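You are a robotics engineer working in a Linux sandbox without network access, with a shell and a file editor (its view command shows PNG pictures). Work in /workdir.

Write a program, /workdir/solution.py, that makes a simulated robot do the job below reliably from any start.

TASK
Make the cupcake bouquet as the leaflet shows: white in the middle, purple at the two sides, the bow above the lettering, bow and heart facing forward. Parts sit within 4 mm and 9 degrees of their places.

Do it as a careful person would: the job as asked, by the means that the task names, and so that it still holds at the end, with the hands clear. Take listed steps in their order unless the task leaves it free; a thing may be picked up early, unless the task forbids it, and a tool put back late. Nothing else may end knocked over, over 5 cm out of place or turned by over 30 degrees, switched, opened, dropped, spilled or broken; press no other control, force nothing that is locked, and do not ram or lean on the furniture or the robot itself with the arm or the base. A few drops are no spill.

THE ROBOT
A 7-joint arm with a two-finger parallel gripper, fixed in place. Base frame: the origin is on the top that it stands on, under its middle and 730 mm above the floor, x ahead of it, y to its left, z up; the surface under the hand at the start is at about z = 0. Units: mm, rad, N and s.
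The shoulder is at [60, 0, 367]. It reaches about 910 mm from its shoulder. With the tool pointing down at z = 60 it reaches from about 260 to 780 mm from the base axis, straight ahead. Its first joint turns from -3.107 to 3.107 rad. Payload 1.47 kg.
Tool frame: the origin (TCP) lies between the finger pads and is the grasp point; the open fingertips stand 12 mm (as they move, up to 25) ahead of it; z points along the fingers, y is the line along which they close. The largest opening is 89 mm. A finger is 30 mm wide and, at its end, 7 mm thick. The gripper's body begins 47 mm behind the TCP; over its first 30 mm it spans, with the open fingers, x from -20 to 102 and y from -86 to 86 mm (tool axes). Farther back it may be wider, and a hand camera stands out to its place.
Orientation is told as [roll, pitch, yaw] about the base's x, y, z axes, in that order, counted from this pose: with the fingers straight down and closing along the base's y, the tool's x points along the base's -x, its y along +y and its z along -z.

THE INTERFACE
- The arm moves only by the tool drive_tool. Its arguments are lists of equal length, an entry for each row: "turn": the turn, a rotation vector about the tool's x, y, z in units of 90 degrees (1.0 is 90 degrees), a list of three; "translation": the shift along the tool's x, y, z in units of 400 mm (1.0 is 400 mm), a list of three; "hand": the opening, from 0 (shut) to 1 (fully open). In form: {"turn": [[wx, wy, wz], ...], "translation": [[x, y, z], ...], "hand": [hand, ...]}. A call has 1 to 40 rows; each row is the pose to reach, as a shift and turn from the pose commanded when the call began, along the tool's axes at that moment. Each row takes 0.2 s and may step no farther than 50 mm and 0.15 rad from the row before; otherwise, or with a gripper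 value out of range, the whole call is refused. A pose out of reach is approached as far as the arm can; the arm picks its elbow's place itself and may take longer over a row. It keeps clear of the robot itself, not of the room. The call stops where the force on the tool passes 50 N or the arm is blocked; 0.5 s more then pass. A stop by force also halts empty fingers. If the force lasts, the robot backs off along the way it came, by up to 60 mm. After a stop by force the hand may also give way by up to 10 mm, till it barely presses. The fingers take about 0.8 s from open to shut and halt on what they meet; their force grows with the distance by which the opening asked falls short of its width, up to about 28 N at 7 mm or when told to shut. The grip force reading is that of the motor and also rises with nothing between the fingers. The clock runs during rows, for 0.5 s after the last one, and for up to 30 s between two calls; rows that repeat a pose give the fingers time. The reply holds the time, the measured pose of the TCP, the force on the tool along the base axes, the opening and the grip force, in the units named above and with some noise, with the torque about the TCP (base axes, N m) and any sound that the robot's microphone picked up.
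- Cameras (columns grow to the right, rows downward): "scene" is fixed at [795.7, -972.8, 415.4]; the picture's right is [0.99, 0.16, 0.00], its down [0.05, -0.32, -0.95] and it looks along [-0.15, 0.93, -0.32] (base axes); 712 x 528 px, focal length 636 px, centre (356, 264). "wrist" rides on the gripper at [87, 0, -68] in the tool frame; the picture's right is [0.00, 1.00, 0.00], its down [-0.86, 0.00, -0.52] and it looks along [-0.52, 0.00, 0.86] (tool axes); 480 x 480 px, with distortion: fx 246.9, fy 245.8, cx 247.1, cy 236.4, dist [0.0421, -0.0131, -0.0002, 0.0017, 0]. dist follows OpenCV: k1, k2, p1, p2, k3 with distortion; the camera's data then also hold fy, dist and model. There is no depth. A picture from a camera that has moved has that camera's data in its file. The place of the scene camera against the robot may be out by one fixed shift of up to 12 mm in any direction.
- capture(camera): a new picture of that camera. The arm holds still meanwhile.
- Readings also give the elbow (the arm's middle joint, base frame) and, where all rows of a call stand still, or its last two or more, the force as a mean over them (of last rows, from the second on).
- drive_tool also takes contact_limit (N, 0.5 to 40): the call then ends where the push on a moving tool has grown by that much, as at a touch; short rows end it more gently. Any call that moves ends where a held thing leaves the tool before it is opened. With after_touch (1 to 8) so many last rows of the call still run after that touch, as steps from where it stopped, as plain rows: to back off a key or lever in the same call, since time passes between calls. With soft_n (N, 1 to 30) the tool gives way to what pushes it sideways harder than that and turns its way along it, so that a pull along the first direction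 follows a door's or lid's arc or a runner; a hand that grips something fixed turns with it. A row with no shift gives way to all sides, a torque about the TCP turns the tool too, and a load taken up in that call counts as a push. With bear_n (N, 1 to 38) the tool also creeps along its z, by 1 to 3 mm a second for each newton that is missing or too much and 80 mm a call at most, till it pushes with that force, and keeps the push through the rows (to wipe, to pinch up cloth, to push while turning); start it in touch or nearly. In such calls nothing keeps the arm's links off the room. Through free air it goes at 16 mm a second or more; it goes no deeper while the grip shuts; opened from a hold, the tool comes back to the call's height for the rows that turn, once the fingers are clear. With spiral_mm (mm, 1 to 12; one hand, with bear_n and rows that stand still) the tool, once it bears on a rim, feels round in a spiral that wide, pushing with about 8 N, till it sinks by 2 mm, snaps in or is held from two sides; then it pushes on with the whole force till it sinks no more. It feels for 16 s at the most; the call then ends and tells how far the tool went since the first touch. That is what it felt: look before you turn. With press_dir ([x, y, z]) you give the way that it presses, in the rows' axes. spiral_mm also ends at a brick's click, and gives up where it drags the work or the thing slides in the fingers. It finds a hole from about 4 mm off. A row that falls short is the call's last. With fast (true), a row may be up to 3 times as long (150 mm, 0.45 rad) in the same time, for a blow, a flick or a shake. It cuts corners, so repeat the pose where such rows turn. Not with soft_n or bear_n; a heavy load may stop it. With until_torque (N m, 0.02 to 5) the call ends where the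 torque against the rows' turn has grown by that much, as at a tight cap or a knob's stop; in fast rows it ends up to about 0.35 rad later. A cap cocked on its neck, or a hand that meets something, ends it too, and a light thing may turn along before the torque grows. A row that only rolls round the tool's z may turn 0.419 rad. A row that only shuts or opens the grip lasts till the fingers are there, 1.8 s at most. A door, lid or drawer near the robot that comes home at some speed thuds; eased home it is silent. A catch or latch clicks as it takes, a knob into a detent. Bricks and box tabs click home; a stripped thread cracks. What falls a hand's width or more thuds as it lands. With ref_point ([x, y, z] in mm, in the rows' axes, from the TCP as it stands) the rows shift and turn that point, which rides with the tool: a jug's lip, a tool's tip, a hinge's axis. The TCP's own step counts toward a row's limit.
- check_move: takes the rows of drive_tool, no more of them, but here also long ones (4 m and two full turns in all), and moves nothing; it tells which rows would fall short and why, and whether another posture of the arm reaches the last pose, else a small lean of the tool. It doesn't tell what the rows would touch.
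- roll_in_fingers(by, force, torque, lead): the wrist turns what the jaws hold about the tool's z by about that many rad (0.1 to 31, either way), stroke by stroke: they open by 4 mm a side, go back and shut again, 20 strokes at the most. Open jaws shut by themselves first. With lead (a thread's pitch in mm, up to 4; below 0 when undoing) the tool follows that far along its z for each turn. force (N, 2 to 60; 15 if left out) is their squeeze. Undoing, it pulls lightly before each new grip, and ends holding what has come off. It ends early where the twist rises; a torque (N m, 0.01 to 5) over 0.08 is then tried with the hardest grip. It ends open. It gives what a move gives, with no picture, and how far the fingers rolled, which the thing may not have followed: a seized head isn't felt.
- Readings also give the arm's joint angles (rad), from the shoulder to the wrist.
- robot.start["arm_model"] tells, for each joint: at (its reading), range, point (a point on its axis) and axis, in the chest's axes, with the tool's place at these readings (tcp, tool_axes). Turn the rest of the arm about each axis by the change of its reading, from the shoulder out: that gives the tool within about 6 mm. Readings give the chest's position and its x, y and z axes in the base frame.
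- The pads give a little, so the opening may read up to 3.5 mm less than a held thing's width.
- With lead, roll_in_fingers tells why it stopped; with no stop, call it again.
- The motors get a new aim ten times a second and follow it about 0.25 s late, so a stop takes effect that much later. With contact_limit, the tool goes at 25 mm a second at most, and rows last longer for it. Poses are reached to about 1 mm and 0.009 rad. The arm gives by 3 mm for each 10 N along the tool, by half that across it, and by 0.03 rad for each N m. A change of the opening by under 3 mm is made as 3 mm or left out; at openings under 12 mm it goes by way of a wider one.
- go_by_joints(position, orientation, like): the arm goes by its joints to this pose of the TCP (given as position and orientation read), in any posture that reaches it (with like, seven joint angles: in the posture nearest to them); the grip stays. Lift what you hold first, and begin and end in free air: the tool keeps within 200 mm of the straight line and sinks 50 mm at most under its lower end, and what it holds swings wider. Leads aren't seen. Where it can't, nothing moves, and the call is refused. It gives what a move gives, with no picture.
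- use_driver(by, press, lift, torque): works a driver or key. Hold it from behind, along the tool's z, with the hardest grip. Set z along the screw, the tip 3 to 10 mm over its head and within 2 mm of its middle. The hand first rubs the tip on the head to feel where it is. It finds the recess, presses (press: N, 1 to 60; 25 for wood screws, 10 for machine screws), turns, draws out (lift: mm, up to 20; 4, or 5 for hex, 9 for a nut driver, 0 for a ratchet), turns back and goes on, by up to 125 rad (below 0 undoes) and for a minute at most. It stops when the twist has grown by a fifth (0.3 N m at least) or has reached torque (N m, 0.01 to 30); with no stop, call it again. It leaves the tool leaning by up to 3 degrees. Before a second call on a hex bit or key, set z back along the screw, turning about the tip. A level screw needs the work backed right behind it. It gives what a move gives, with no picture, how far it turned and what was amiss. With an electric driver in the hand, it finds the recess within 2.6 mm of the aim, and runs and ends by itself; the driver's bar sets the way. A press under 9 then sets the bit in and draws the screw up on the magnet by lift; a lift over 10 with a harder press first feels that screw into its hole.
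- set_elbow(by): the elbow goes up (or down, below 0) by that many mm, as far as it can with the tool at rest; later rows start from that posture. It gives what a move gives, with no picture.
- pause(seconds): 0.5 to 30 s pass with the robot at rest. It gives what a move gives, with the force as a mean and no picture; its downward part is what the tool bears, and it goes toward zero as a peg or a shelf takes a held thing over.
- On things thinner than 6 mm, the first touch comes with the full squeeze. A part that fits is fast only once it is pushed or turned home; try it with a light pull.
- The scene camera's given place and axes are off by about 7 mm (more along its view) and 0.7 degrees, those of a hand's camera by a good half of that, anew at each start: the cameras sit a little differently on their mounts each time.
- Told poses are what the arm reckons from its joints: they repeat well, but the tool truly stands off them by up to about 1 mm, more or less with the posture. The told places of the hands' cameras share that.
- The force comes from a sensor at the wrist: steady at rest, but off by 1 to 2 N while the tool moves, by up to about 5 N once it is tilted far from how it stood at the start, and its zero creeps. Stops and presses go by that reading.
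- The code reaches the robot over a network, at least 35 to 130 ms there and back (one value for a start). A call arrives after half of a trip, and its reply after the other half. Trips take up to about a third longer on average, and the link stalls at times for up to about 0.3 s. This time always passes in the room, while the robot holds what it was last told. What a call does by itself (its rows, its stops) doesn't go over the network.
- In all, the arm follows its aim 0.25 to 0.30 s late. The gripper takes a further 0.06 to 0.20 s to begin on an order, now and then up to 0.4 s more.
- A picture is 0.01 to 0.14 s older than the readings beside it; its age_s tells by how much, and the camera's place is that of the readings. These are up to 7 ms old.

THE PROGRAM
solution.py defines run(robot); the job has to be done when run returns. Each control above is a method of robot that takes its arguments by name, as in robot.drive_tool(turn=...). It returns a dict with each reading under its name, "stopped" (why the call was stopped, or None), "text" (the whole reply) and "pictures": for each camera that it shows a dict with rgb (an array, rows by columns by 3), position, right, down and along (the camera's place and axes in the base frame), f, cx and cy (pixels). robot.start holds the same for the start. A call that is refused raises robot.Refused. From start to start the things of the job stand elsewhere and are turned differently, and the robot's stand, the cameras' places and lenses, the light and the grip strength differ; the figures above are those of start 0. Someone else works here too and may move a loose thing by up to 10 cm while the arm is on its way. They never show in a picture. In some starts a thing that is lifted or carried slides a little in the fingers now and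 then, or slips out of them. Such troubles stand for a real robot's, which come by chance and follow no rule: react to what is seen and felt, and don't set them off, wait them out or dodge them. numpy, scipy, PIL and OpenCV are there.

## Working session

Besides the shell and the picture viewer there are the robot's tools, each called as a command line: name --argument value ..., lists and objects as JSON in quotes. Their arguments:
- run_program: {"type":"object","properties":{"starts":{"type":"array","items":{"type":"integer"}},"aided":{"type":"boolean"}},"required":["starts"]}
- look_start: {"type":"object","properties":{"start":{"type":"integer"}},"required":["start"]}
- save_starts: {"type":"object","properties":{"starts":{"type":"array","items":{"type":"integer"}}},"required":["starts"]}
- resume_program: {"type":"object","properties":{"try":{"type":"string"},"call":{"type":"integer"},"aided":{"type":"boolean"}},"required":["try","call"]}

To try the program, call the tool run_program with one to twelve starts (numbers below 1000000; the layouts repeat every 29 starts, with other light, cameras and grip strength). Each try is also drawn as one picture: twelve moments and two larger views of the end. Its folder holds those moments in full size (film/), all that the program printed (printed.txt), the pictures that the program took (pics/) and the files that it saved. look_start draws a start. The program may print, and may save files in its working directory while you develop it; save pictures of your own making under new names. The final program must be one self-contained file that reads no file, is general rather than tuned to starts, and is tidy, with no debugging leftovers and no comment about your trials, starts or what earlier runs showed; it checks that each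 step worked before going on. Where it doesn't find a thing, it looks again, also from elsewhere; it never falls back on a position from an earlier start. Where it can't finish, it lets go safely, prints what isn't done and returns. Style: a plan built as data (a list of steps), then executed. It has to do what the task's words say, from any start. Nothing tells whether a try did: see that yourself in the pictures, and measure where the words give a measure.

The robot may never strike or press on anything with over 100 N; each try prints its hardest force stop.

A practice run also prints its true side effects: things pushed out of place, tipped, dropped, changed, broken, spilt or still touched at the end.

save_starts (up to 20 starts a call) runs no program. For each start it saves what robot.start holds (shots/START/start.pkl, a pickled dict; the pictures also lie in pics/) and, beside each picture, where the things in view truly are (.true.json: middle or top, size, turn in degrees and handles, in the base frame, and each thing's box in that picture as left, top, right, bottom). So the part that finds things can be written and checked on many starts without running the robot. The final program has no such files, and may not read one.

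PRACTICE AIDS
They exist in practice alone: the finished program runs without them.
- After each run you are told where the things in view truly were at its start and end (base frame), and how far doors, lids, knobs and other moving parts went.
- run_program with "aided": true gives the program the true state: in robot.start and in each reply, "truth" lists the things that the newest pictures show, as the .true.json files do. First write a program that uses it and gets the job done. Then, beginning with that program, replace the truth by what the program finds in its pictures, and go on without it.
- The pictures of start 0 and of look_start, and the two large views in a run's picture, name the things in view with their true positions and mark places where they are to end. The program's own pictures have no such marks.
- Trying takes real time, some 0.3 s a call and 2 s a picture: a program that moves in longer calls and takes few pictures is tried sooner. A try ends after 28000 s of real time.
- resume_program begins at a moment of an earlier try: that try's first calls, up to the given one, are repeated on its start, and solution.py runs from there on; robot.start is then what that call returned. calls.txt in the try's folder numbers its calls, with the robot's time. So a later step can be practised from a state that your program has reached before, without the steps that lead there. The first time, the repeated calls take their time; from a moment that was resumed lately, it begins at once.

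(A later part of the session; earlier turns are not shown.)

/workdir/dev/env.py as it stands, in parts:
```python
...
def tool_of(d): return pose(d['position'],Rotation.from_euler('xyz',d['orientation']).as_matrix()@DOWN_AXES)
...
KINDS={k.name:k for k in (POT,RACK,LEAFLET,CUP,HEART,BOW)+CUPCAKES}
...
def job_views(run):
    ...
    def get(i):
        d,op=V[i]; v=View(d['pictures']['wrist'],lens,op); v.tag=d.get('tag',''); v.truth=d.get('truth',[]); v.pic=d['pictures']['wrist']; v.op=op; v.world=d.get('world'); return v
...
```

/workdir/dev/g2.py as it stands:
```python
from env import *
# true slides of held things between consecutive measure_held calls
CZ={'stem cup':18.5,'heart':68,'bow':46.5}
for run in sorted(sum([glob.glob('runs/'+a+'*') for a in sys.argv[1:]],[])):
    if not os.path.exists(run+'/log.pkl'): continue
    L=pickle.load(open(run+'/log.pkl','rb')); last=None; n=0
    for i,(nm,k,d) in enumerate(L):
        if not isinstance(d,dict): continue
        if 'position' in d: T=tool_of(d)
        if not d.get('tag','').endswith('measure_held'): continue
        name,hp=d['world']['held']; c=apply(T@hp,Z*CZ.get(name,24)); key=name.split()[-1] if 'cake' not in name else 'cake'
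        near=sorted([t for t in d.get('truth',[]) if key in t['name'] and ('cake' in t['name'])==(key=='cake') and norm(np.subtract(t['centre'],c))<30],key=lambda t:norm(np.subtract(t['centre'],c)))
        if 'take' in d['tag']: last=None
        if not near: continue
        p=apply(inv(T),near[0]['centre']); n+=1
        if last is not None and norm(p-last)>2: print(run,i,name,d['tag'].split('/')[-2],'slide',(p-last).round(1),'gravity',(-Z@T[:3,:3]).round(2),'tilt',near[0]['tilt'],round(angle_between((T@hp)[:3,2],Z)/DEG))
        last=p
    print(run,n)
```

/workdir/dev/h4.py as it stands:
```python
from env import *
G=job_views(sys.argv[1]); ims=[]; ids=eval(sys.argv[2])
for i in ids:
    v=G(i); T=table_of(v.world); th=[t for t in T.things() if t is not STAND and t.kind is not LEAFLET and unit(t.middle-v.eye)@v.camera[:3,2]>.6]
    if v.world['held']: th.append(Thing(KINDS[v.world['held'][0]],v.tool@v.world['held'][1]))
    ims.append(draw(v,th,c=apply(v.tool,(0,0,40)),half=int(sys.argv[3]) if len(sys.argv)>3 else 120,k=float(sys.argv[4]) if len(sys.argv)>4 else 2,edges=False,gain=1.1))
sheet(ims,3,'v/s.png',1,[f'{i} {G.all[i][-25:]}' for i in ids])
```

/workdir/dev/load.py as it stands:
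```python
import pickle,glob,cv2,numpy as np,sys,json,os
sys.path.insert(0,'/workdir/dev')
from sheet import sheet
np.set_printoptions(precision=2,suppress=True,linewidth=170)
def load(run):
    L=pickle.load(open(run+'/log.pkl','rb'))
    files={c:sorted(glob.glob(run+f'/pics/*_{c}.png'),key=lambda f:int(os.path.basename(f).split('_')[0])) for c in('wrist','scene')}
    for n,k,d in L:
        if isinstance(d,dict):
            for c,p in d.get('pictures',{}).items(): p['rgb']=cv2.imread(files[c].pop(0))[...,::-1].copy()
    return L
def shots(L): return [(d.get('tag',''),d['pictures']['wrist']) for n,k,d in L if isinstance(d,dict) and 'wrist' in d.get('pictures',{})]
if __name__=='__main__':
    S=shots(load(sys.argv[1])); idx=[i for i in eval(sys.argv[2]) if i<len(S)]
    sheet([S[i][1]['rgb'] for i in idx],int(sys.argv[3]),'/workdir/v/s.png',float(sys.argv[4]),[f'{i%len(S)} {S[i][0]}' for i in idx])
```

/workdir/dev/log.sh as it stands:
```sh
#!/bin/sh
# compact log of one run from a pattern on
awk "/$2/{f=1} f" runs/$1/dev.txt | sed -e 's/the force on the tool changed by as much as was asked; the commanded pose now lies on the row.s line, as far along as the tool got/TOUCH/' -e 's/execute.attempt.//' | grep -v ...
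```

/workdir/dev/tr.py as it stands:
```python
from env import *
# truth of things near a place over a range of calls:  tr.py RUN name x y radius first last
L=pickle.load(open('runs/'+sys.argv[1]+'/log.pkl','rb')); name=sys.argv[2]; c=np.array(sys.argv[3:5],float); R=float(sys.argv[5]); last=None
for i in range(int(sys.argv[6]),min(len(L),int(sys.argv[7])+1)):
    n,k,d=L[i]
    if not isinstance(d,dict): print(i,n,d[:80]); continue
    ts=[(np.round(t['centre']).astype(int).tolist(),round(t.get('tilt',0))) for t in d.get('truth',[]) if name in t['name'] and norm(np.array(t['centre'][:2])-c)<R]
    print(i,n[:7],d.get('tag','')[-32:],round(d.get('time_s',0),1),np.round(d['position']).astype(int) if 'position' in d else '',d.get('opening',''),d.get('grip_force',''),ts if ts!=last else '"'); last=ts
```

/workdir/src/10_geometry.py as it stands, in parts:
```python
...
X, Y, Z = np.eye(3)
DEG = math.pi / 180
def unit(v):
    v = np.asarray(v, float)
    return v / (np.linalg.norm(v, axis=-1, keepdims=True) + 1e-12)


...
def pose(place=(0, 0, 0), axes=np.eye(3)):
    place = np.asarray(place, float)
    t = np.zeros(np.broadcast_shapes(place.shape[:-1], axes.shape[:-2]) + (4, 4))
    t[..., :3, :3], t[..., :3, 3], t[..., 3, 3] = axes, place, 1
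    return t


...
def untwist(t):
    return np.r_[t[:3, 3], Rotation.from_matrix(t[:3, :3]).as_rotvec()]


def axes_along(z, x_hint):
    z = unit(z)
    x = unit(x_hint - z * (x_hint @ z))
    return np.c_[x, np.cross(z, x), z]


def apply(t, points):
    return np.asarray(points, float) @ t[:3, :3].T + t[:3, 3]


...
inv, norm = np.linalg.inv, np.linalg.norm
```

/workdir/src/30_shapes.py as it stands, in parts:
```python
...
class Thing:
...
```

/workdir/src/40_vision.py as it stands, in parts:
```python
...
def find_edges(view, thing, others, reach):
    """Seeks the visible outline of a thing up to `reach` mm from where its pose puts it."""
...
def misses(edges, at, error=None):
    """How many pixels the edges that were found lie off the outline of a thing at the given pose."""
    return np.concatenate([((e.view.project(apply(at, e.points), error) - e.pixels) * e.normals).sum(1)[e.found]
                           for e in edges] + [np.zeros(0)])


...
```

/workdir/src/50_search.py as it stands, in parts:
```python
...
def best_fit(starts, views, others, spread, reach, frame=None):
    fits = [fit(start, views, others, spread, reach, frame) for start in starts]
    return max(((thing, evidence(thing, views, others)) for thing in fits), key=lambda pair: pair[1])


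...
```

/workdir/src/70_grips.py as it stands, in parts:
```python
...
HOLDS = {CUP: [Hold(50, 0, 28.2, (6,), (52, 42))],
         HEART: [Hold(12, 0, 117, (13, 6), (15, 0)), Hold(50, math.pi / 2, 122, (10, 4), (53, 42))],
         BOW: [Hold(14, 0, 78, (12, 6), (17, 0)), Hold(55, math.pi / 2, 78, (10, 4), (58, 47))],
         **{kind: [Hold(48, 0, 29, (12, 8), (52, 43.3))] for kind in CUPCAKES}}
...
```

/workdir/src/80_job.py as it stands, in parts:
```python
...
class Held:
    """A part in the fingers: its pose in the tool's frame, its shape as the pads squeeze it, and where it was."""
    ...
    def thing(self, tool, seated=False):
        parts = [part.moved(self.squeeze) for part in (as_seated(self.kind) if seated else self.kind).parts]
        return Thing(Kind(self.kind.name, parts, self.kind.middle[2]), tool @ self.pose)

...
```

View /workdir/v/s.png

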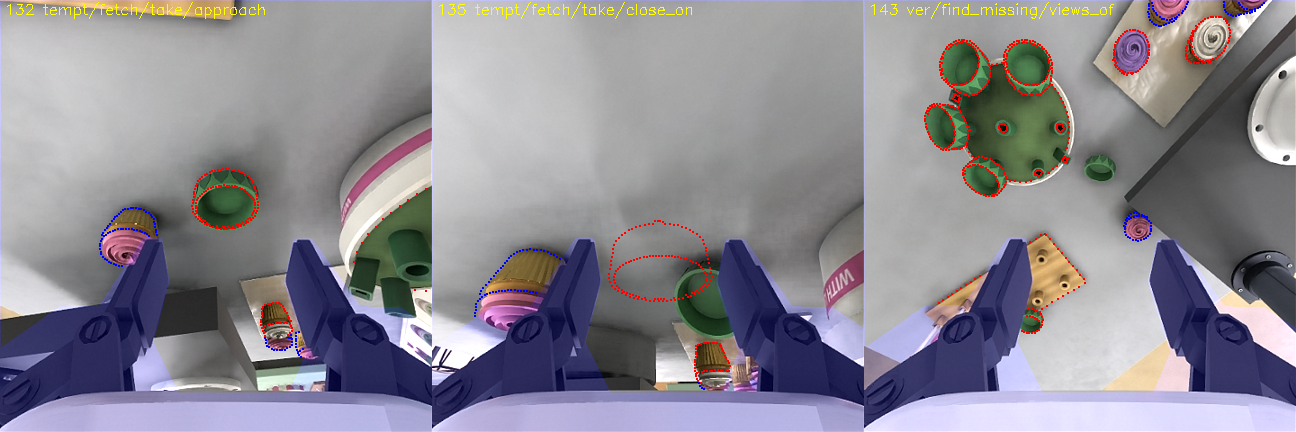

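```bash
cd /workdir && python3 dev/g2.py 034; dev/log.sh 034_start8 "c10[0-9] " 12 150; echo ...; dev/log.sh 034_start8 "c19[0-9] " 62 130
```

```text
runs/034_start0 73
runs/034_start4 24
runs/034_start8 200 stem cup insert slide [ 4.7  1.3 -0.1] gravity [ 0.26 -0.    0.97] tilt 3 0
runs/034_start8 489 bow lower_into slide [ 0.5 -0.6  6.8] gravity [0.   0.58 0.82] tilt 35 35
runs/034_start8 73
runs/034_start9 118 stem cup insert slide [-0.4  2.  -1. ] gravity [0.13 0.39 0.91] tilt 24 24
runs/034_start9 239 purple cupcake insert slide [-0.1 -2.7 -0.4] gravity [ 0.31 -0.42  0.85] tilt 25 26
runs/034_start9 264 pink cupcake insert slide [ 0.4  1.5 -1.5] gravity [-0.06 -0.3   0.95] tilt 26 26
runs/034_start9 342 pink cupcake insert slide [-1.6 -1.3  1.4] gravity [ 0.44 -0.38  0.82] tilt 25 26
runs/034_start9 62
c101 p35 insert [stem cup@back left] -> True (0.6s)
   seat stem cup back left 1 score 0.86 tilt 1.7 1.7 [-0.06  0.18  0.6 ] 
c102 p36 check_seat [stem cup@back left [V]] -> None (0.0s)
   grip cost 2.1 w 50 open 66 lean 15 [0.81 0.49 0.03 1.99 0.16 0.89 0.17]
c105 p37 sight [<stem cup [325.6 358.7  31.2] t15.9> [V]] -> 0.68 (0.4s)
   grip cost 2.6 w 50 open 66 lean 15 [ 1.05  0.34 -0.05  2.29 -0.22  0.56  0.3 ]
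c108 p38 sight [<stem cup [337.  364.3  37.6] t0.2> [V V]] -> 0.63 (0.3s)
   grip cost 2.1 w 50 open 66 lean 15 [ 0.95  0.52 -0.08  1.93  0.13  0.95  0.17]
c111 p39 sight [<stem cup [337.  364.2  37.4] t0.2> [V V V]] -> 0.58 (2.3s)
c111 p39 approach [<stem cup [337.  364.2  37.4] t0.2> [[[50 0 28.20 [6] [52 42]] A A]]] RAISED Trouble('the stem cup cannot be gripped')
c111 p39 take [<stem cup [337.  364.2  37.4] t0.2> [[[50 0 28.20 [6] [52 42]] A A]]] RAISED Trouble('the stem cup cannot be gripped')
c111 p39 attempt [stem cup@left] RAISED Trouble('the stem cup cannot be gripped')
...
c192 p64 sight [<stem cup [ 97.4 358.   28.1] t0.3> [V V]] -> 0.83 (0.1s)
   held 0.81 47.6 16.2 [0.08 0.23 0.32] [0.01 0.42 0.  ] 
   held 0.69 47.6 16.4 [ 0.99 -0.01  3.65] [-0.03  2.8   0.01] NOTE
   pot 0.7 [ 0.18  0.   -0.12 -0.01 -0.02 -0.5 ]
   held 0.73 47.6 16.2 [0.04 0.02 0.09] [-0.04  0.15  0.01] 
   pot 0.69 [ 0.15  0.06 -0.09 -0.03 -0.04 -0.48]
204 STOP insert/lower_into/slide stopped in row 7: TOUCH None [0.1, -0.6, 0.5]
   held 0.69 47.6 15.8 [ 0.02 -0.08  0.06] [-0.01  0.17  0.  ] 
207 STOP insert/lower_into/slide stopped in row 3: TOUCH None [-0.3, -0.9, 0.9]
   held 0.68 47.6 16.1 [ 0.02 -0.05  0.06] [-0.04  0.16  0.01] 
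   held 0.72 47.6 15.7 [ 0.03 -0.    0.07] [-0.05  0.18  0.01] 
   pot 0.71 [ 0.15 -0.1   0.03 -0.02 -0.04 -0.43]
213 STOP insert/lower_into/slide stopped in row 7: TOUCH None [-0.2, 0.0, 0.4]
   held 0.69 47.6 16.3 [ 0.03 -0.06  0.08] [-0.03  0.2   0.01] 
216 STOP insert/lower_into/slide stopped in row 3: TOUCH None [-0.2, -0.2, 0.6]
   held 0.70 47.6 16.3 [ 0.03 -0.06  0.08] [-0.02  0.18  0.  ] 
   held 0.71 47.6 15.8 [0.04 0.06 0.09] [-0.05  0.17  0.01] 
   pot 0.73 [ 0.08 -0.11 -0.07 -0.03 -0.03 -0.45]
222 STOP insert/lower_into/slide stopped in row 7: TOUCH None [-0.3, -0.6, 0.4]
   held 0.68 47.6 16.5 [ 0.02 -0.07  0.06] [-0.03  0.15  0.01] 
225 STOP insert/lower_into/slide stopped in row 4: TOUCH None [0.0, -0.4, 0.8]
   held 0.68 47.6 16.0 [ 0.01 -0.06 -0.  ] [ 0.03 -0.26 -0.01] 
   held 0.72 47.6 15.4 [ 0.01  0.05 -0.01] [ 0.03 -0.35 -0.01] 
   pot 0.69 [ 0.21  0.   -0.07 -0.02 -0.03 -0.43]
231 STOP insert/lower_into/slide stopped in row 7: TOUCH None [-0.2, -0.6, 0.7]
   held 0.70 47.6 16.0 [ 0.   -0.07 -0.01] [ 0.02 -0.31 -0.01] 
234 STOP insert/lower_into/slide stopped in row 4: TOUCH None [-0.2, -0.7, 0.4]
   held 0.69 47.6 16.3 [-0.02  0.04 -0.08] [ 0.03 -0.61 -0.01] 
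   held 0.73 47.6 16.7 [-0.02  0.15 -0.09] [ 0.   -0.61 -0.  ] 
   pot 0.68 [ 0.12  0.03 -0.02 -0.03 -0.03 -0.45]
240 STOP insert/lower_into/slide stopped in row 8: TOUCH None [-0.2, -0.8, 0.7]
   held 0.69 47.6 15.9 [-0.02  0.01 -0.09] [ 0.02 -0.63 -0.  ] 
   held 0.68 47.6 16.1 [-0.    0.07 -0.02] [-0.01 -0.39 -0.  ] 
c246 p81 insert [stem cup@middle] -> True (1.3s)
   seat stem cup middle 1 score 0.76 tilt 0.5 0.8 [-0.36 -0.89  0.53] 
c247 p82 check_seat [stem cup@middle [V]] -> None (0.0s)
   grip cost 4.8 w 48 open 64 lean -0 [-0.48  0.49 -0.03  2.03  0.16  0.69  0.76]
c250 p83 sight [<purple cupcake [ 508.6 -224.    28.8] t0.0> [V]] -> 0.44 (0.2s)
c253 p84 sight [<purple cupcake [ 508.4 -223.9   28.3] t0.1> [V V]] -> 0.53 (0.4s)
c255 p84 take [<purple cupcake [ 508.4 -223.9   28.3] t0.1> [[[48 0 29 [12 8] [52 43.30]] A A]]] RAISED Trouble('the purple cupcak
c255 p84 attempt [purple cupcake@left] RAISED Trouble('the purple cupcake has shifted')
   grip cost 4.8 w 48 open 64 lean -0 [-0.45  0.45 -0.01  2.12  0.01  0.57 -0.03]
c258 p85 sight [<purple cupcake [ 507.3 -223.4   27.9] t6.3> [V]] -> 0.61 (0.1s)
c261 p86 sight [<purple cupcake [ 508.3 -223.7   27.7] t0.1> [V V]] -> 0.63 (0.1s)
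   held 0.59 44.4 1.7 [-0.01  0.73  0.82] [ 0.07 -0.12  0.04] 
   held 0.56 44.4 2.2 [-0.03  0.09  0.1 ] [0.05 0.36 0.03] 
   pot 0.77 [ 0.03 -0.12 -0.07  0.   -0.    0.05]
   held 0.49 44.4 2.2 [-0.03  0.05  0.12] [0.06 0.41 0.03] 
   pot 0.74 [-0.1  -0.01 -0.12  0.    0.    0.07]
   held 0.78 44.4 2.2 [-0.02  0.01  0.08] [0.07 0.51 0.02] 
c277 p90 insert [purple cupcake@left] -> True (0.7s)
   seat purple cupcake left 1 score 0.68 tilt 1.1 1.2 [0.36 0.96 0.92] 
c278 p91 check_seat [purple cupcake@left [V]] -> None (0.0s)
   grip cost 9.3 w 48 open 64 lean 30 [-0.31  0.13  0.11  2.63 -0.01  0.87  0.1 ]
c281 p92 sight [<purple cupcake [256.  -37.   32.2] t0.0> [V]] -> 0.71 (0.1s)
c284 p93 sight [<purple cupcake [255.5 -37.3  31.4] t0.0> [V V]] -> 0.63 (0.1s)
   held 0.60 44.4 2.1 [0.18 0.24 0.33] [0.   0.08 0.  ] 
   held 0.62 44.4 2.0 [0.1  0.06 0.2 ] [ 0.01  0.08 -0.  ] 
   pot 0.66 [-0.5   0.05  0.04 -0.    0.01  0.01]
   held 0.55 44.4 1.9 [ 0.22 -0.2   0.39] [ 0.04  0.42 -0.03] 
   pot 0.61 [ 0.41 -0.   -0.11  0.   -0.    0.  ]
   held 0.46 44.4 2.3 [0.35 0.15 0.61] [ 0.04  1.14 -0.02] 
```

```bash
cd /workdir && cat > dev/g3.py <<'E'
from env import *
# true pose of the held thing in the tool frame, per call:  g3.py RUN name first last
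L=pickle.load(open('runs/'+sys.argv[1]+'/log.pkl','rb')); name=sys.argv[2]
for i in range(int(sys.argv[3]),int(sys.argv[4])+1):
    n,k,d=L[i]
    if not isinstance(d,dict) or 'position' not in d: continue
    T=tool_of(d)
    ts=[t for t in d.get('truth',[]) if name in t['name'] and norm(np.array(t['centre'])-T[:3,3])<float(sys.argv[5]) ]
    print(i,d.get('tag','')[-30:],round(d.get('time_s',0),1),T[:3,3].round(),d['opening'],d['grip_force'],'g',(-Z@T[:3,:3]).round(2),[(apply(inv(T),t['centre']).round(1).tolist(),t.get('tilt')) for t in ts])
E
python3 dev/g3.py 034_start8 stem 193 203 45; python3 dev/g3.py 034_start8 bow 483 492 60;  python3 dev/g3.py 034_start0 stem 134 146 45; dev/log.sh 034_start0 "c13[0-9] " 30 170
```

```text
193 tempt/fetch/take/close_on/grip 263.7 [100. 362.  45.] 52.4 0.0 g [ 0.26 -0.    0.97] [([2.9, -0.0, 26.1], 0)]
194 tempt/fetch/take/close_on/grip 265.4 [100. 362.  45.] 47.6 16.1 g [ 0.26 -0.    0.97] [([2.9, -0.0, 26.2], 0)]
195 ake/close_on/await_steady_grip 266.6 [100. 362.  45.] 47.6 16.3 g [ 0.26 -0.    0.97] [([2.9, -0.0, 26.2], 0)]
196 ake/close_on/await_steady_grip 267.7 [100. 362.  45.] 47.6 15.5 g [ 0.26 -0.    0.97] [([2.9, -0.0, 26.2], 0)]
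197 empt/fetch/take/withdraw/slide 269.3 [100. 362.  96.] 47.6 16.2 g [ 0.26 -0.    0.97] [([2.2, -0.3, 26.8], 0)]
199 work/go/travel/<genexpr>/swing 271.9 [402. 110. 214.] 47.6 16.4 g [ 0.26 -0.    0.97] [([7.7, 0.5, 26.5], 3)]
201 execute/attempt/insert/slide 274.4 [402. 111. 179.] 47.6 16.2 g [ 0.3  -0.    0.95] [([7.8, 0.1, 26.9], 1)]
203 execute/attempt/insert/slide 275.6 [402. 111. 171.] 47.6 16.1 g [ 0.3  -0.    0.95] [([7.4, 0.4, 26.7], 1)]
483 work/go/travel/<genexpr>/swing 615.4 [563.  84. 204.] 14.0 28.1 g [0.  0.6 0.8] [([-0.4, 0.6, 44.6], 37)]
485 execute/attempt/insert/slide 617.7 [539.  88. 177.] 14.0 27.8 g [0.   0.58 0.82] [([-1.1, 0.5, 44.1], 35)]
487 execute/attempt/insert/slide 618.9 [534.  89. 171.] 14.0 27.5 g [0.   0.58 0.82] [([-1.1, 0.5, 44.4], 35)]
488 ttempt/insert/lower_into/slide 622.5 [523.  90. 155.] 14.0 28.5 g [0.   0.58 0.82] [([-0.6, -0.1, 50.9], 35)]
490 nsert/lower_into/resists/slide 623.9 [524.  90. 154.] 14.0 28.2 g [0.   0.58 0.82] [([-0.8, 0.2, 50.3], 35)]
491 nsert/lower_into/resists/slide 624.7 [524.  90. 154.] 14.0 27.7 g [0.   0.58 0.82] [([-0.8, 0.2, 50.3], 35)]
492 te/attempt/insert/release/grip 625.9 [524.  89. 154.] 22.8 0.0 g [0.   0.58 0.82] [([-0.8, 1.8, 50.5], 38)]
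134 empt/fetch/take/close_on/slide 185.8 [157. 229.  52.] 66.3 0.2 g [0.26 0.   0.97] [([1.9, -0.7, 25.6], 0)]
135 tempt/fetch/take/close_on/grip 186.8 [157. 229.  52.] 52.4 0.0 g [0.26 0.   0.97] [([1.9, -0.8, 25.5], 0)]
136 tempt/fetch/take/close_on/grip 188.3 [157. 229.  52.] 48.5 25.3 g [0.26 0.   0.97] [([2.2, 0.2, 25.8], 0)]
137 ake/close_on/await_steady_grip 189.5 [157. 229.  52.] 48.5 25.3 g [0.26 0.   0.97] [([2.2, 0.2, 25.8], 0)]
138 ake/close_on/await_steady_grip 190.7 [157. 229.  52.] 48.5 24.5 g [0.26 0.   0.97] [([2.2, 0.2, 25.8], 0)]
139 empt/fetch/take/withdraw/slide 193.2 [157. 230. 103.] 48.1 17.4 g [0.26 0.01 0.97] [([9.4, 0.1, 20.9], 50)]
141 work/go/travel/<genexpr>/swing 196.0 [324. 153. 131.] 48.1 18.1 g [0.25 0.19 0.95] [([9.4, 0.2, 21.9], 51)]
142 work/go/travel/<genexpr>/swing 197.7 [426.  -5. 168.] 41.2 0.0 g [0.36 0.36 0.86] []
144 s_of/go/travel/<genexpr>/swing 200.1 [454.  12. 233.] 41.2 0.2 g [0.07 0.32 0.94] []
145 s_of/go/travel/<genexpr>/swing 201.4 [485.   5. 315.] 41.2 0.1 g [-0.19  0.    0.98] []
c130 p44 sight [<stem cup [155.4 224.1  35.4] t0.1> [V]] -> 0.70 (0.1s)
c133 p45 sight [<stem cup [155.6 224.6  36.2] t0.2> [V V]] -> 0.66 (0.2s)
   held 0.39 48.1 17.4 [-1.05  0.07 -3.9 ] [-0.06  4.53  0.02] NOTE
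142 STOP insert/hover_over/go_to_work/go/travel/<genexpr>/swing the held thing left the tool; the commanded pose is now the measured one None [0.5, 0.4, 0.3]
   held 0.00 41.2 0.0 [ 0.  0. -0.] [-0. -0. -0.] 
c143 p47 measure_held [] RAISED Lost('the stem cup is not where it was')
c143 p47 insert [stem cup@front left] RAISED Lost('the stem cup is not where it was')
c143 p47 attempt [stem cup@front left] RAISED Lost('the stem cup is not where it was')
c150 p50 find_missing [stem cup [426.62   4.16 156.31]] -> None (1.4s)
   grip cost 5.7 w 50 open 66 lean 30 [-0.   -0.03  0.5   2.84  0.    0.77 -0.03]
c153 p51 sight [<stem cup [195.4  68.9  28.8] t0.1> [V]] -> 0.89 (0.1s)
c156 p52 sight [<stem cup [194.8  68.6  28.3] t0.1> [V V]] -> 0.77 (0.1s)
   held 0.75 48.5 25.0 [-0.01  0.3  -0.01] [ 0.02  0.12 -0.01] 
   held 0.79 48.5 25.0 [0.06 0.22 0.42] [-0.01  0.99  0.01] 
   pot 0.71 [-0.41 -0.79  0.19 -0.   -0.01  0.09]
   held 0.76 48.5 25.8 [0.07 0.26 0.47] [-0.02  0.9   0.01] 
   pot 0.64 [-0.18 -0.7   0.08 -0.02 -0.04  0.09]
168 STOP insert/lower_into/slide stopped in row 14: TOUCH None [-1.0, 0.2, -0.1]
   held 0.49 48.5 25.0 [ 0.07 -0.05  0.5 ] [ 0.01  0.63 -0.  ] 
c171 p56 insert [stem cup@front left] -> True (0.6s)
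   seat stem cup front left 1 score 0.74 tilt 1.4 1.4 [ 0.06 -0.41  0.25] 
c172 p57 check_seat [stem cup@front left [V]] -> None (0.0s)
c181 p60 sight [<stem cup [351.2 -33.1  22.6] t45.5> [V V V]] -> 0.85 (0.1s)
   grip cost 5.2 w 50 open 66 lean -45 [-0.    0.03 -0.15  2.76  0.18  0.45  2.02]
c184 p61 sight [<stem cup [351.3 -33.1  22.7] t45.5> [V V V V]] -> 0.86 (0.1s)
c187 p62 sight [<stem cup [351.1 -33.1  22.1] t45.6> [V V V V V]] -> 0.85 (0.1s)
   held 0.84 48.8 21.0 [-0.05  0.37  0.42] [0.01 3.75 0.02] 
   held 0.78 48.8 21.5 [-0.03  0.1  -0.01] [0.   1.04 0.01] 
   pot 0.8 [ 0.05 -0.28 -0.07 -0.    0.    0.08]
   held 0.85 48.8 21.6 [-0.01  0.11 -0.09] [0.01 0.6  0.01] 
```

```bash
cd /workdir && cat > dev/h5.py <<'E'
from env import *
np.set_printoptions(precision=2,suppress=True,linewidth=170)
G=job_views(sys.argv[1])
ref=int(sys.argv[2]); v0=G(ref); name,P0=v0.world['held']; kind=KINDS[name]
for i in eval(sys.argv[3]):
    v=G(i); H=Held(Thing(kind,np.eye(4)),HOLDS[kind][0],P0,v.op); start=H.thing(v.tool)
    sight=unit(start.middle-v.eye); frame=pose(start.middle,axes_along(sight,v.tool[:3,0]))
    print('call',i,'sight in tool',sight@v.tool[:3,:3])
    first,_=best_fit([start],[v],[],np.array([4,.4,.05,.005,.04,.005]),6,frame)
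    for d in range(-8,9,2):
        s=Thing(start.kind,pose(d*sight)@first.pose)
        t,sc=best_fit([s],[v],[],np.array([4,.4,.02,.005,.1,.005]),3,frame)
        e=find_edges(v,t,[],2); m=misses([e],t.pose)
        print(d,f'{sc:.3f} rms {np.sqrt(np.mean(np.minimum(m*m,4))):.2f} n {len(m)}',(t.middle-start.middle)@v.tool[:3,:3],untwist(t.pose@inv(start.pose))[3:]@v.tool[:3,:3]/DEG,'foot',(t.pose-start.pose)[:3,3]@v.tool[:3,:3])
    t,sc=best_fit([first],[v],[],np.array([4,.4,4,.005,.06,.005]),4,frame)
    print('free',f'{sc:.3f}',(t.middle-start.middle)@v.tool[:3,:3],untwist(t.pose@inv(start.pose))[3:]@v.tool[:3,:3]/DEG,'foot',(t.pose-start.pose)[:3,3]@v.tool[:3,:3])
E
python3 dev/h5.py runs/034_start8 198 "[198,200,202]"; python3 dev/h4.py runs/034_start8 "[198,200,202]" 90 2.4
```

```text
call 198 sight in tool [-0.72  0.    0.7 ]
-8 0.523 rms 1.03 n 70 [ 6.25  0.21 -5.05] [0.01 2.95 0.  ] foot [ 7.65  0.21 -5.46]
-6 0.573 rms 1.21 n 84 [ 4.74  0.2  -3.73] [ 0.04  2.37 -0.  ] foot [ 5.88  0.18 -4.06]
-4 0.666 rms 1.18 n 96 [ 3.17  0.25 -2.47] [ 0.05  1.81 -0.01] foot [ 4.04  0.22 -2.72]
-2 0.752 rms 0.96 n 92 [ 1.66  0.22 -1.16] [ 0.06  1.1  -0.01] foot [ 2.19  0.19 -1.3 ]
0 0.814 rms 0.71 n 94 [0.21 0.25 0.22] [ 0.06  0.49 -0.01] foot [0.44 0.22 0.15]
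2 0.805 rms 0.78 n 101 [-1.16  0.28  1.68] [ 0.04  0.14 -0.  ] foot [-1.09  0.26  1.66]
4 0.749 rms 1.00 n 104 [-2.55  0.16  3.12] [ 0.08 -0.38 -0.02] foot [-2.73  0.11  3.17]
6 0.666 rms 1.17 n 106 [-4.04  0.16  4.45] [ 0.06 -1.11 -0.01] foot [-4.58  0.13  4.59]
8 0.624 rms 1.23 n 103 [-5.56  0.08  5.76] [ 0.09 -1.57 -0.01] foot [-6.32  0.03  5.95]
free 0.817 [-0.62  0.34  1.05] [ 0.02  0.17 -0.  ] foot [-0.54  0.33  1.02]
call 200 sight in tool [-0.72  0.    0.7 ]
-8 0.581 rms 0.87 n 73 [ 8.1   0.09 -3.14] [0.   5.37 0.  ] foot [10.64  0.09 -3.96]
-6 0.620 rms 0.93 n 78 [ 6.63  0.11 -1.78] [ 0.01  4.89 -0.  ] foot [ 8.95  0.1  -2.51]
-4 0.672 rms 0.75 n 76 [ 5.16  0.06 -0.43] [ 0.06  4.27 -0.02] foot [ 7.19  0.03 -1.05]
-2 0.693 rms 0.69 n 81 [3.72 0.06 0.97] [ 0.01  3.74 -0.01] foot [5.51 0.06 0.42]
0 0.699 rms 0.66 n 80 [2.35 0.24 2.42] [-0.12  3.4   0.04] foot [3.97 0.31 1.94]
2 0.675 rms 0.76 n 82 [0.91 0.07 3.81] [-0.09  2.88  0.02] foot [2.29 0.11 3.4 ]
4 0.625 rms 0.92 n 82 [-0.54 -0.04  5.18] [ 0.01  2.3  -0.01] foot [ 0.55 -0.04  4.87]
6 0.593 rms 1.01 n 84 [-2.01 -0.07  6.55] [ 0.04  1.71 -0.01] foot [-1.19 -0.09  6.32]
8 0.563 rms 1.03 n 85 [-3.46  0.06  7.92] [ 0.02  1.13 -0.  ] foot [-2.92  0.05  7.77]
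free 0.707 [2.62 0.21 2.15] [-0.1   3.49  0.03] foot [4.28 0.27 1.65]
call 202 sight in tool [-0.72  0.    0.7 ]
-8 0.574 rms 1.11 n 79 [ 8.09 -0.1  -3.15] [ 0.01  5.46 -0.01] foot [10.68 -0.1  -3.98]
-6 0.649 rms 1.05 n 85 [ 6.63 -0.03 -1.79] [ 0.01  5.03 -0.  ] foot [ 9.01 -0.03 -2.54]
-4 0.716 rms 0.74 n 82 [ 5.14 -0.12 -0.44] [ 0.02  4.5  -0.01] foot [ 7.28 -0.13 -1.11]
-2 0.754 rms 0.59 n 87 [ 3.69 -0.04  0.93] [ 0.02  3.89 -0.01] foot [ 5.54 -0.06  0.37]
0 0.760 rms 0.58 n 89 [2.34 0.03 2.41] [-0.06  3.41  0.01] foot [3.96 0.06 1.93]
2 0.731 rms 0.75 n 89 [ 0.93 -0.03  3.83] [-0.05  2.92  0.01] foot [ 2.32 -0.    3.42]
4 0.652 rms 1.00 n 87 [-0.52 -0.07  5.21] [-0.01  2.38 -0.  ] foot [ 0.62 -0.07  4.88]
6 0.620 rms 1.06 n 90 [-2.01 -0.19  6.55] [ 0.02  1.78 -0.01] foot [-1.16 -0.21  6.3 ]
8 0.573 rms 1.11 n 90 [-3.47 -0.09  7.91] [0.01 1.24 0.  ] foot [-2.87 -0.09  7.75]
free 0.759 [2.84 0.05 1.87] [-0.03  3.55  0.  ] foot [4.53 0.07 1.36]
```

View /workdir/v/s.png

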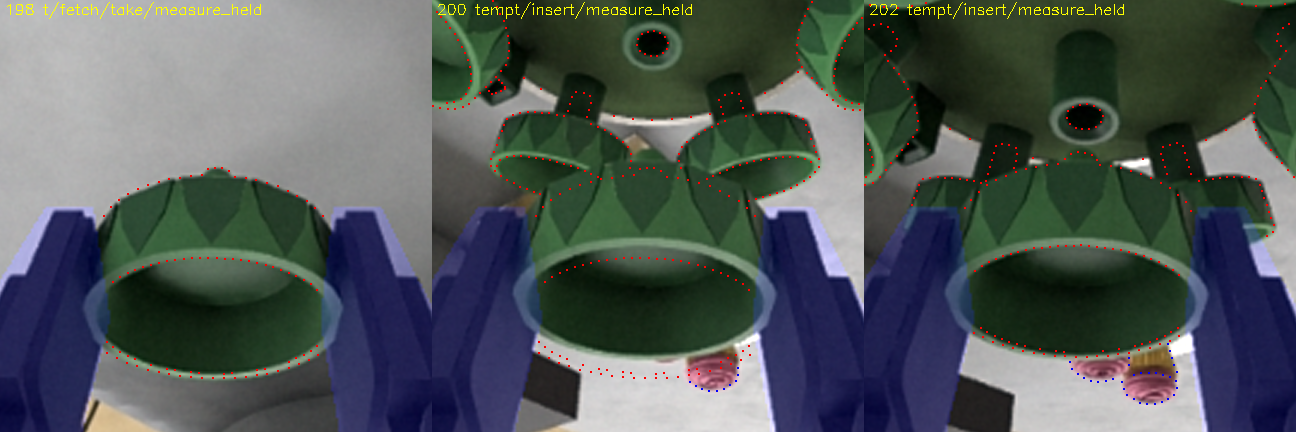

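```bash
cd /workdir && dev/log.sh 034_start0 "c38[0-9] " 44 130 | grep -v "   pot\|check_seat"; dev/log.sh 034_start0 "c2[23][0-9] " 24 130 | grep "pot\|insert"; python3 - <<'E'
import pickle,numpy as np
L=pickle.load(open('/workdir/runs/034_start0/log.pkl','rb')); last=None
for i,(n,k,d) in enumerate(L):
    if isinstance(d,dict):
        for t in d.get('truth',[]):
            if 'pot' in t['name']:
                c=np.array(t['centre'])
                if last is None or np.linalg.norm(c-last)>0.5: print(i,d.get('tag','')[-40:],c,t.get('yaw',t.get('turn')),d.get('position'),d.get('force')); last=c
E
```

```text
   held 0.82 44.5 1.7 [-0.01  0.52  0.18] [0.04 0.85 0.  ] 
c385 p115 insert [pink cupcake@front left] -> True (0.9s)
   seat pink cupcake front left 1 score 0.77 tilt 1.1 1.1 [-0.69 -0.89 -0.02] 
   grip cost 11.5 w 48 open 64 lean -60 [-0.12  1.29 -0.61  1.32 -0.27 -0.18  1.03]
c390 p117 sight [<pink cupcake [ 793.1 -421.8   28.6] t8.4> [V]] -> 0.78 (0.1s)
c393 p118 sight [<pink cupcake [ 792.8 -422.    29.4] t9.2> [V V]] -> 0.73 (0.1s)
   held 0.88 44.1 1.7 [-0.4   0.    2.33] [-0.02 10.52  0.01] 
   held 0.86 44.1 2.4 [ 0.02  0.02 -0.04] [-0.01  0.31  0.01] 
c405 p120 put_down [] -> None (0.1s)
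   grip cost 11.2 w 48 open 64 lean -60 [-0.92  1.28  0.63  1.31  0.44 -0.18 -1.16]
c409 p121 sight [<pink cupcake [ 793.4 -419.8   28.1] t6.4> [V]] -> 0.75 (0.1s)
c412 p122 sight [<pink cupcake [ 794.1 -420.    26.7] t0.0> [V V]] -> 0.75 (0.1s)
   held 0.70 43.5 3.1 [-0.09 -0.16  0.62] [-0.01 -1.91 -0.01] 
   held 0.70 43.5 2.4 [-0.09 -0.15  0.61] [-0.01 -1.92 -0.01] 
c428 p124 put_down [] -> None (0.1s)
   grip cost 9.1 w 48 open 64 lean -45 [-0.5   1.18 -0.03  1.31  0.01 -0.13  0.03]
c435 p125 sight [<pink cupcake [ 795.2 -417.6   29.6] t10.4> [V]] -> 0.71 (0.1s)
   grip cost 11.0 w 48 open 64 lean -60 [-0.06  1.3  -0.66  1.28 -0.32 -0.05  1.09]
c438 p126 sight [<pink cupcake [ 794.9 -417.7   30. ] t10.3> [V V]] -> 0.73 (0.1s)
c441 p127 sight [<pink cupcake [ 794.9 -417.8   29.7] t10.3> [V V V]] -> 0.73 (0.2s)
   held 0.60 44.5 0.9 [-0.16 -0.08  1.07] [-0.01 -1.18 -0.  ] 
   held 0.88 44.5 1.4 [-0.15 -0.02  0.85] [-0.04  7.71 -0.01] 
c453 p129 put_down [] -> None (0.3s)
c453 p129 attempt [pink cupcake@front right] RAISED Trouble('no pink cupcake can be gripped')
   grip cost 10.5 w 48 open 64 lean -60 [-0.07  1.29 -0.65  1.29 -0.4  -0.07  1.16]
c456 p130 sight [<pink cupcake [ 793.1 -414.7   29.4] t12.3> [V]] -> 0.74 (0.1s)
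c459 p131 sight [<pink cupcake [ 793.6 -415.1   28.1] t11.9> [V V]] -> 0.70 (0.1s)
   held 0.88 44.1 1.7 [-0.38  0.1   2.21] [-0.    6.98 -0.  ] 
   held 0.83 44.1 2.3 [ 0.03  0.05 -0.06] [ 0.    0.91 -0.  ] 
c471 p133 put_down [] -> None (0.1s)
   grip cost 10.3 w 48 open 64 lean -60 [-0.14  1.25 -0.56  1.29 -0.41 -0.06  1.09]
c475 p134 sight [<pink cupcake [ 792.3 -414.    29.4] t11.8> [V]] -> 0.76 (0.1s)
c478 p135 sight [<pink cupcake [ 792.  -413.6   30.5] t13.2> [V V]] -> 0.71 (0.1s)
   held 0.85 44.5 1.9 [-0.43  0.1   2.53] [-0.01  8.44  0.01] NOTE
   held 0.83 44.5 2.1 [-0.02  0.1   0.11] [-0.01 -0.13  0.01] 
491 STOP fetch/put_down/let_down/slide stopped in row 24: TOUCH None [-1.3, -0.6, -0.1]
c493 p137 put_down [] -> None (0.1s)
   grip cost 4.4 w 48 open 64 lean -0 [-0.49  0.5   0.04  2.04 -0.03  0.61  0.1 ]
c497 p138 sight [<pink cupcake [ 524.3 -223.2   29.2] t13.3> [V]] -> 0.64 (0.1s)
   grip cost 5.4 w 48 open 64 lean 15 [-0.42  0.5  -0.04  2.03  0.08  0.63  0.43]
c500 p139 sight [<pink cupcake [ 524.8 -223.2   29.6] t13.3> [V V]] -> 0.63 (0.1s)
c503 p140 sight [<pink cupcake [ 525.  -223.1   29.6] t13.4> [V V V]] -> 0.66 (0.2s)
   pot 0.13 [ 0.43 -0.14  0.   -0.   -0.   -0.  ]
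c248 p74 locate_seat [stem cup@middle [V]] RAISED Lost('the pot is not where it was')
c248 p74 insert [stem cup@middle] RAISED Lost('the pot is not where it was')
c248 p74 attempt [stem cup@middle] RAISED Lost('the pot is not where it was')
c254 p77 inspect_pot [] -> [V V V] (1.2s)
   pot 0.81 [ 0.3  -0.06 -0.01  0.   -0.    0.04]
   pot 0.79 [ 0.24 -0.   -0.04  0.01  0.    0.07]
c263 p80 insert [stem cup@middle] -> True (0.3s)
   pot 0.8 [-0.41  0.14 -0.01  0.   -0.01 -0.02]
0  [533. -34.  59.] -42.0 [458.1, 66.2, 351.2] [0.0, 0.0, 0.0]
236 xecute/attempt/fetch/take/withdraw/slide [540. -35.  64.] -41.0 [425.5, -47.8, 78.8] [-7.9, -0.9, -3.6]
238 ver/go_to_work/go/travel/<genexpr>/swing [535. -37.  59.] -39.0 [426.7, -130.7, 172.7] [-1.1, 0.2, -1.7]
```

```bash
cd /workdir && cat dev/w2.py; python3 dev/tr.py 034_start0 "pink rose" 524 -223 30 490 506 | cut -c1-130; ls v/*.pkl
```

```text
from env import *
W=pickle.load(open('v/worlds.pkl','rb')); eye=np.array([87,0,-68.])
for s in (eval(sys.argv[1]) if len(sys.argv)>1 else sorted(W)):
    T=table_of(W[s]); out=[]; t0=time.time(); q=postures([neutral(0)])[0]
    for step in PLAN:
        tg=T.seated(step).pose[None]; U=list(useful_grips(step.kind,tg,T.things()))
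        G=[(best_grip(t,U,eye,T.things(but=t),[]),t) for t in T.loose if t.kind is step.kind]
        ok=[p for p in G if p[0]]
        if not ok: out.append(f'FAIL {step.kind.name} U{len(U)} {[t.middle.round() for g,t in G]}'); [T.forget(t) for g,t in G[:1]]; T.done.append(step); continue
        g,t=min(ok,key=lambda p:p[0].cost); r1=route(q,g.posture,hand_balls(g.opening),T.things(),0); T.forget(t)
        ends,(c,),(h,)=placings(step.kind,g.tool[None],g.hold.width,tg,T.things()); c=c+.15*norm(h-g.posture,axis=1); i=np.nanargmin(c); q=h[i]
        up=postures([pose(Z*LIFT)@t.pose@g.tool],near=g.posture)[0]
        r2=route(up,q,np.r_[hand_balls(g.hold.width),[np.r_[apply(inv(g.tool),z*Z),r] for z,r in BULK[t.kind]]],T.things(),0); T.done.append(step)
        out.append(f"{g.cost:.0f}{'e' if g.hold.turn else ''}{'t' if g.opening-g.hold.width<10 else ''}:{math.asin(np.clip(g.tool[2,0],-1,1))/DEG:.0f}"+(''.join('X' if r is None else "'"*(len(r)-1) for r in (r1,r2))))
    print(s,' '.join(out).replace(':-0',':0').replace(':0',''),round(time.time()-t0),flush=True)
490 capture empt/fetch/put_down/measure_held 0    [([529, -228, 96], 8)]
491 drive_t pt/fetch/put_down/let_down/slide 670.4 [ 532 -236   40] 44.5 1.3 [([529, -229, 29], 7)]
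492 drive_t h/put_down/let_down/release/grip 671.4 [ 532 -236   40] 56.8 0.1 [([526, -225, 27], 11)]
493 drive_t put_down/let_down/withdraw/slide 673.2 [ 532 -235  111] 56.8 0.1 "
494 drive_t attempt/fetch/take/approach/grip 674.9 [ 532 -235  111] 64.0 0.1 "
495 go_by_j o_work/go/travel/<genexpr>/swing 676.0 [ 532 -236  171] 64.0 0.1 "
496 go_by_j o_work/go/travel/<genexpr>/swing 679.8 [ 530 -226  116] 64.0 0.1 "
497 capture cute/attempt/fetch/take/approach 0    "
498 drive_t attempt/fetch/take/approach/grip 680.9 [ 530 -226  116] 64.0 0.1 "
499 go_by_j o_work/go/travel/<genexpr>/swing 682.1 [ 525 -226  116] 64.0 0.0 "
500 capture cute/attempt/fetch/take/approach 0    "
501 drive_t ttempt/fetch/take/close_on/slide 683.4 [ 525 -225   91] 64.0 0.1 "
502 drive_t ttempt/fetch/take/close_on/slide 686.0 [ 525 -223   46] 64.0 0.0 "
503 capture cute/attempt/fetch/take/close_on 0    "
504 drive_t attempt/fetch/take/close_on/grip 687.5 [ 525 -223   46] 52.1 0.0 "
505 drive_t attempt/fetch/take/close_on/grip 688.5 [ 525 -224   47] 44.8 2.9 [([527, -225, 27], 11)]
506 pause /take/close_on/await_steady_grip 689.7 [ 525 -224   47] 44.5 2.0 "
v/cal.pkl
v/m1.pkl
v/swings.pkl
v/worlds.pkl
```

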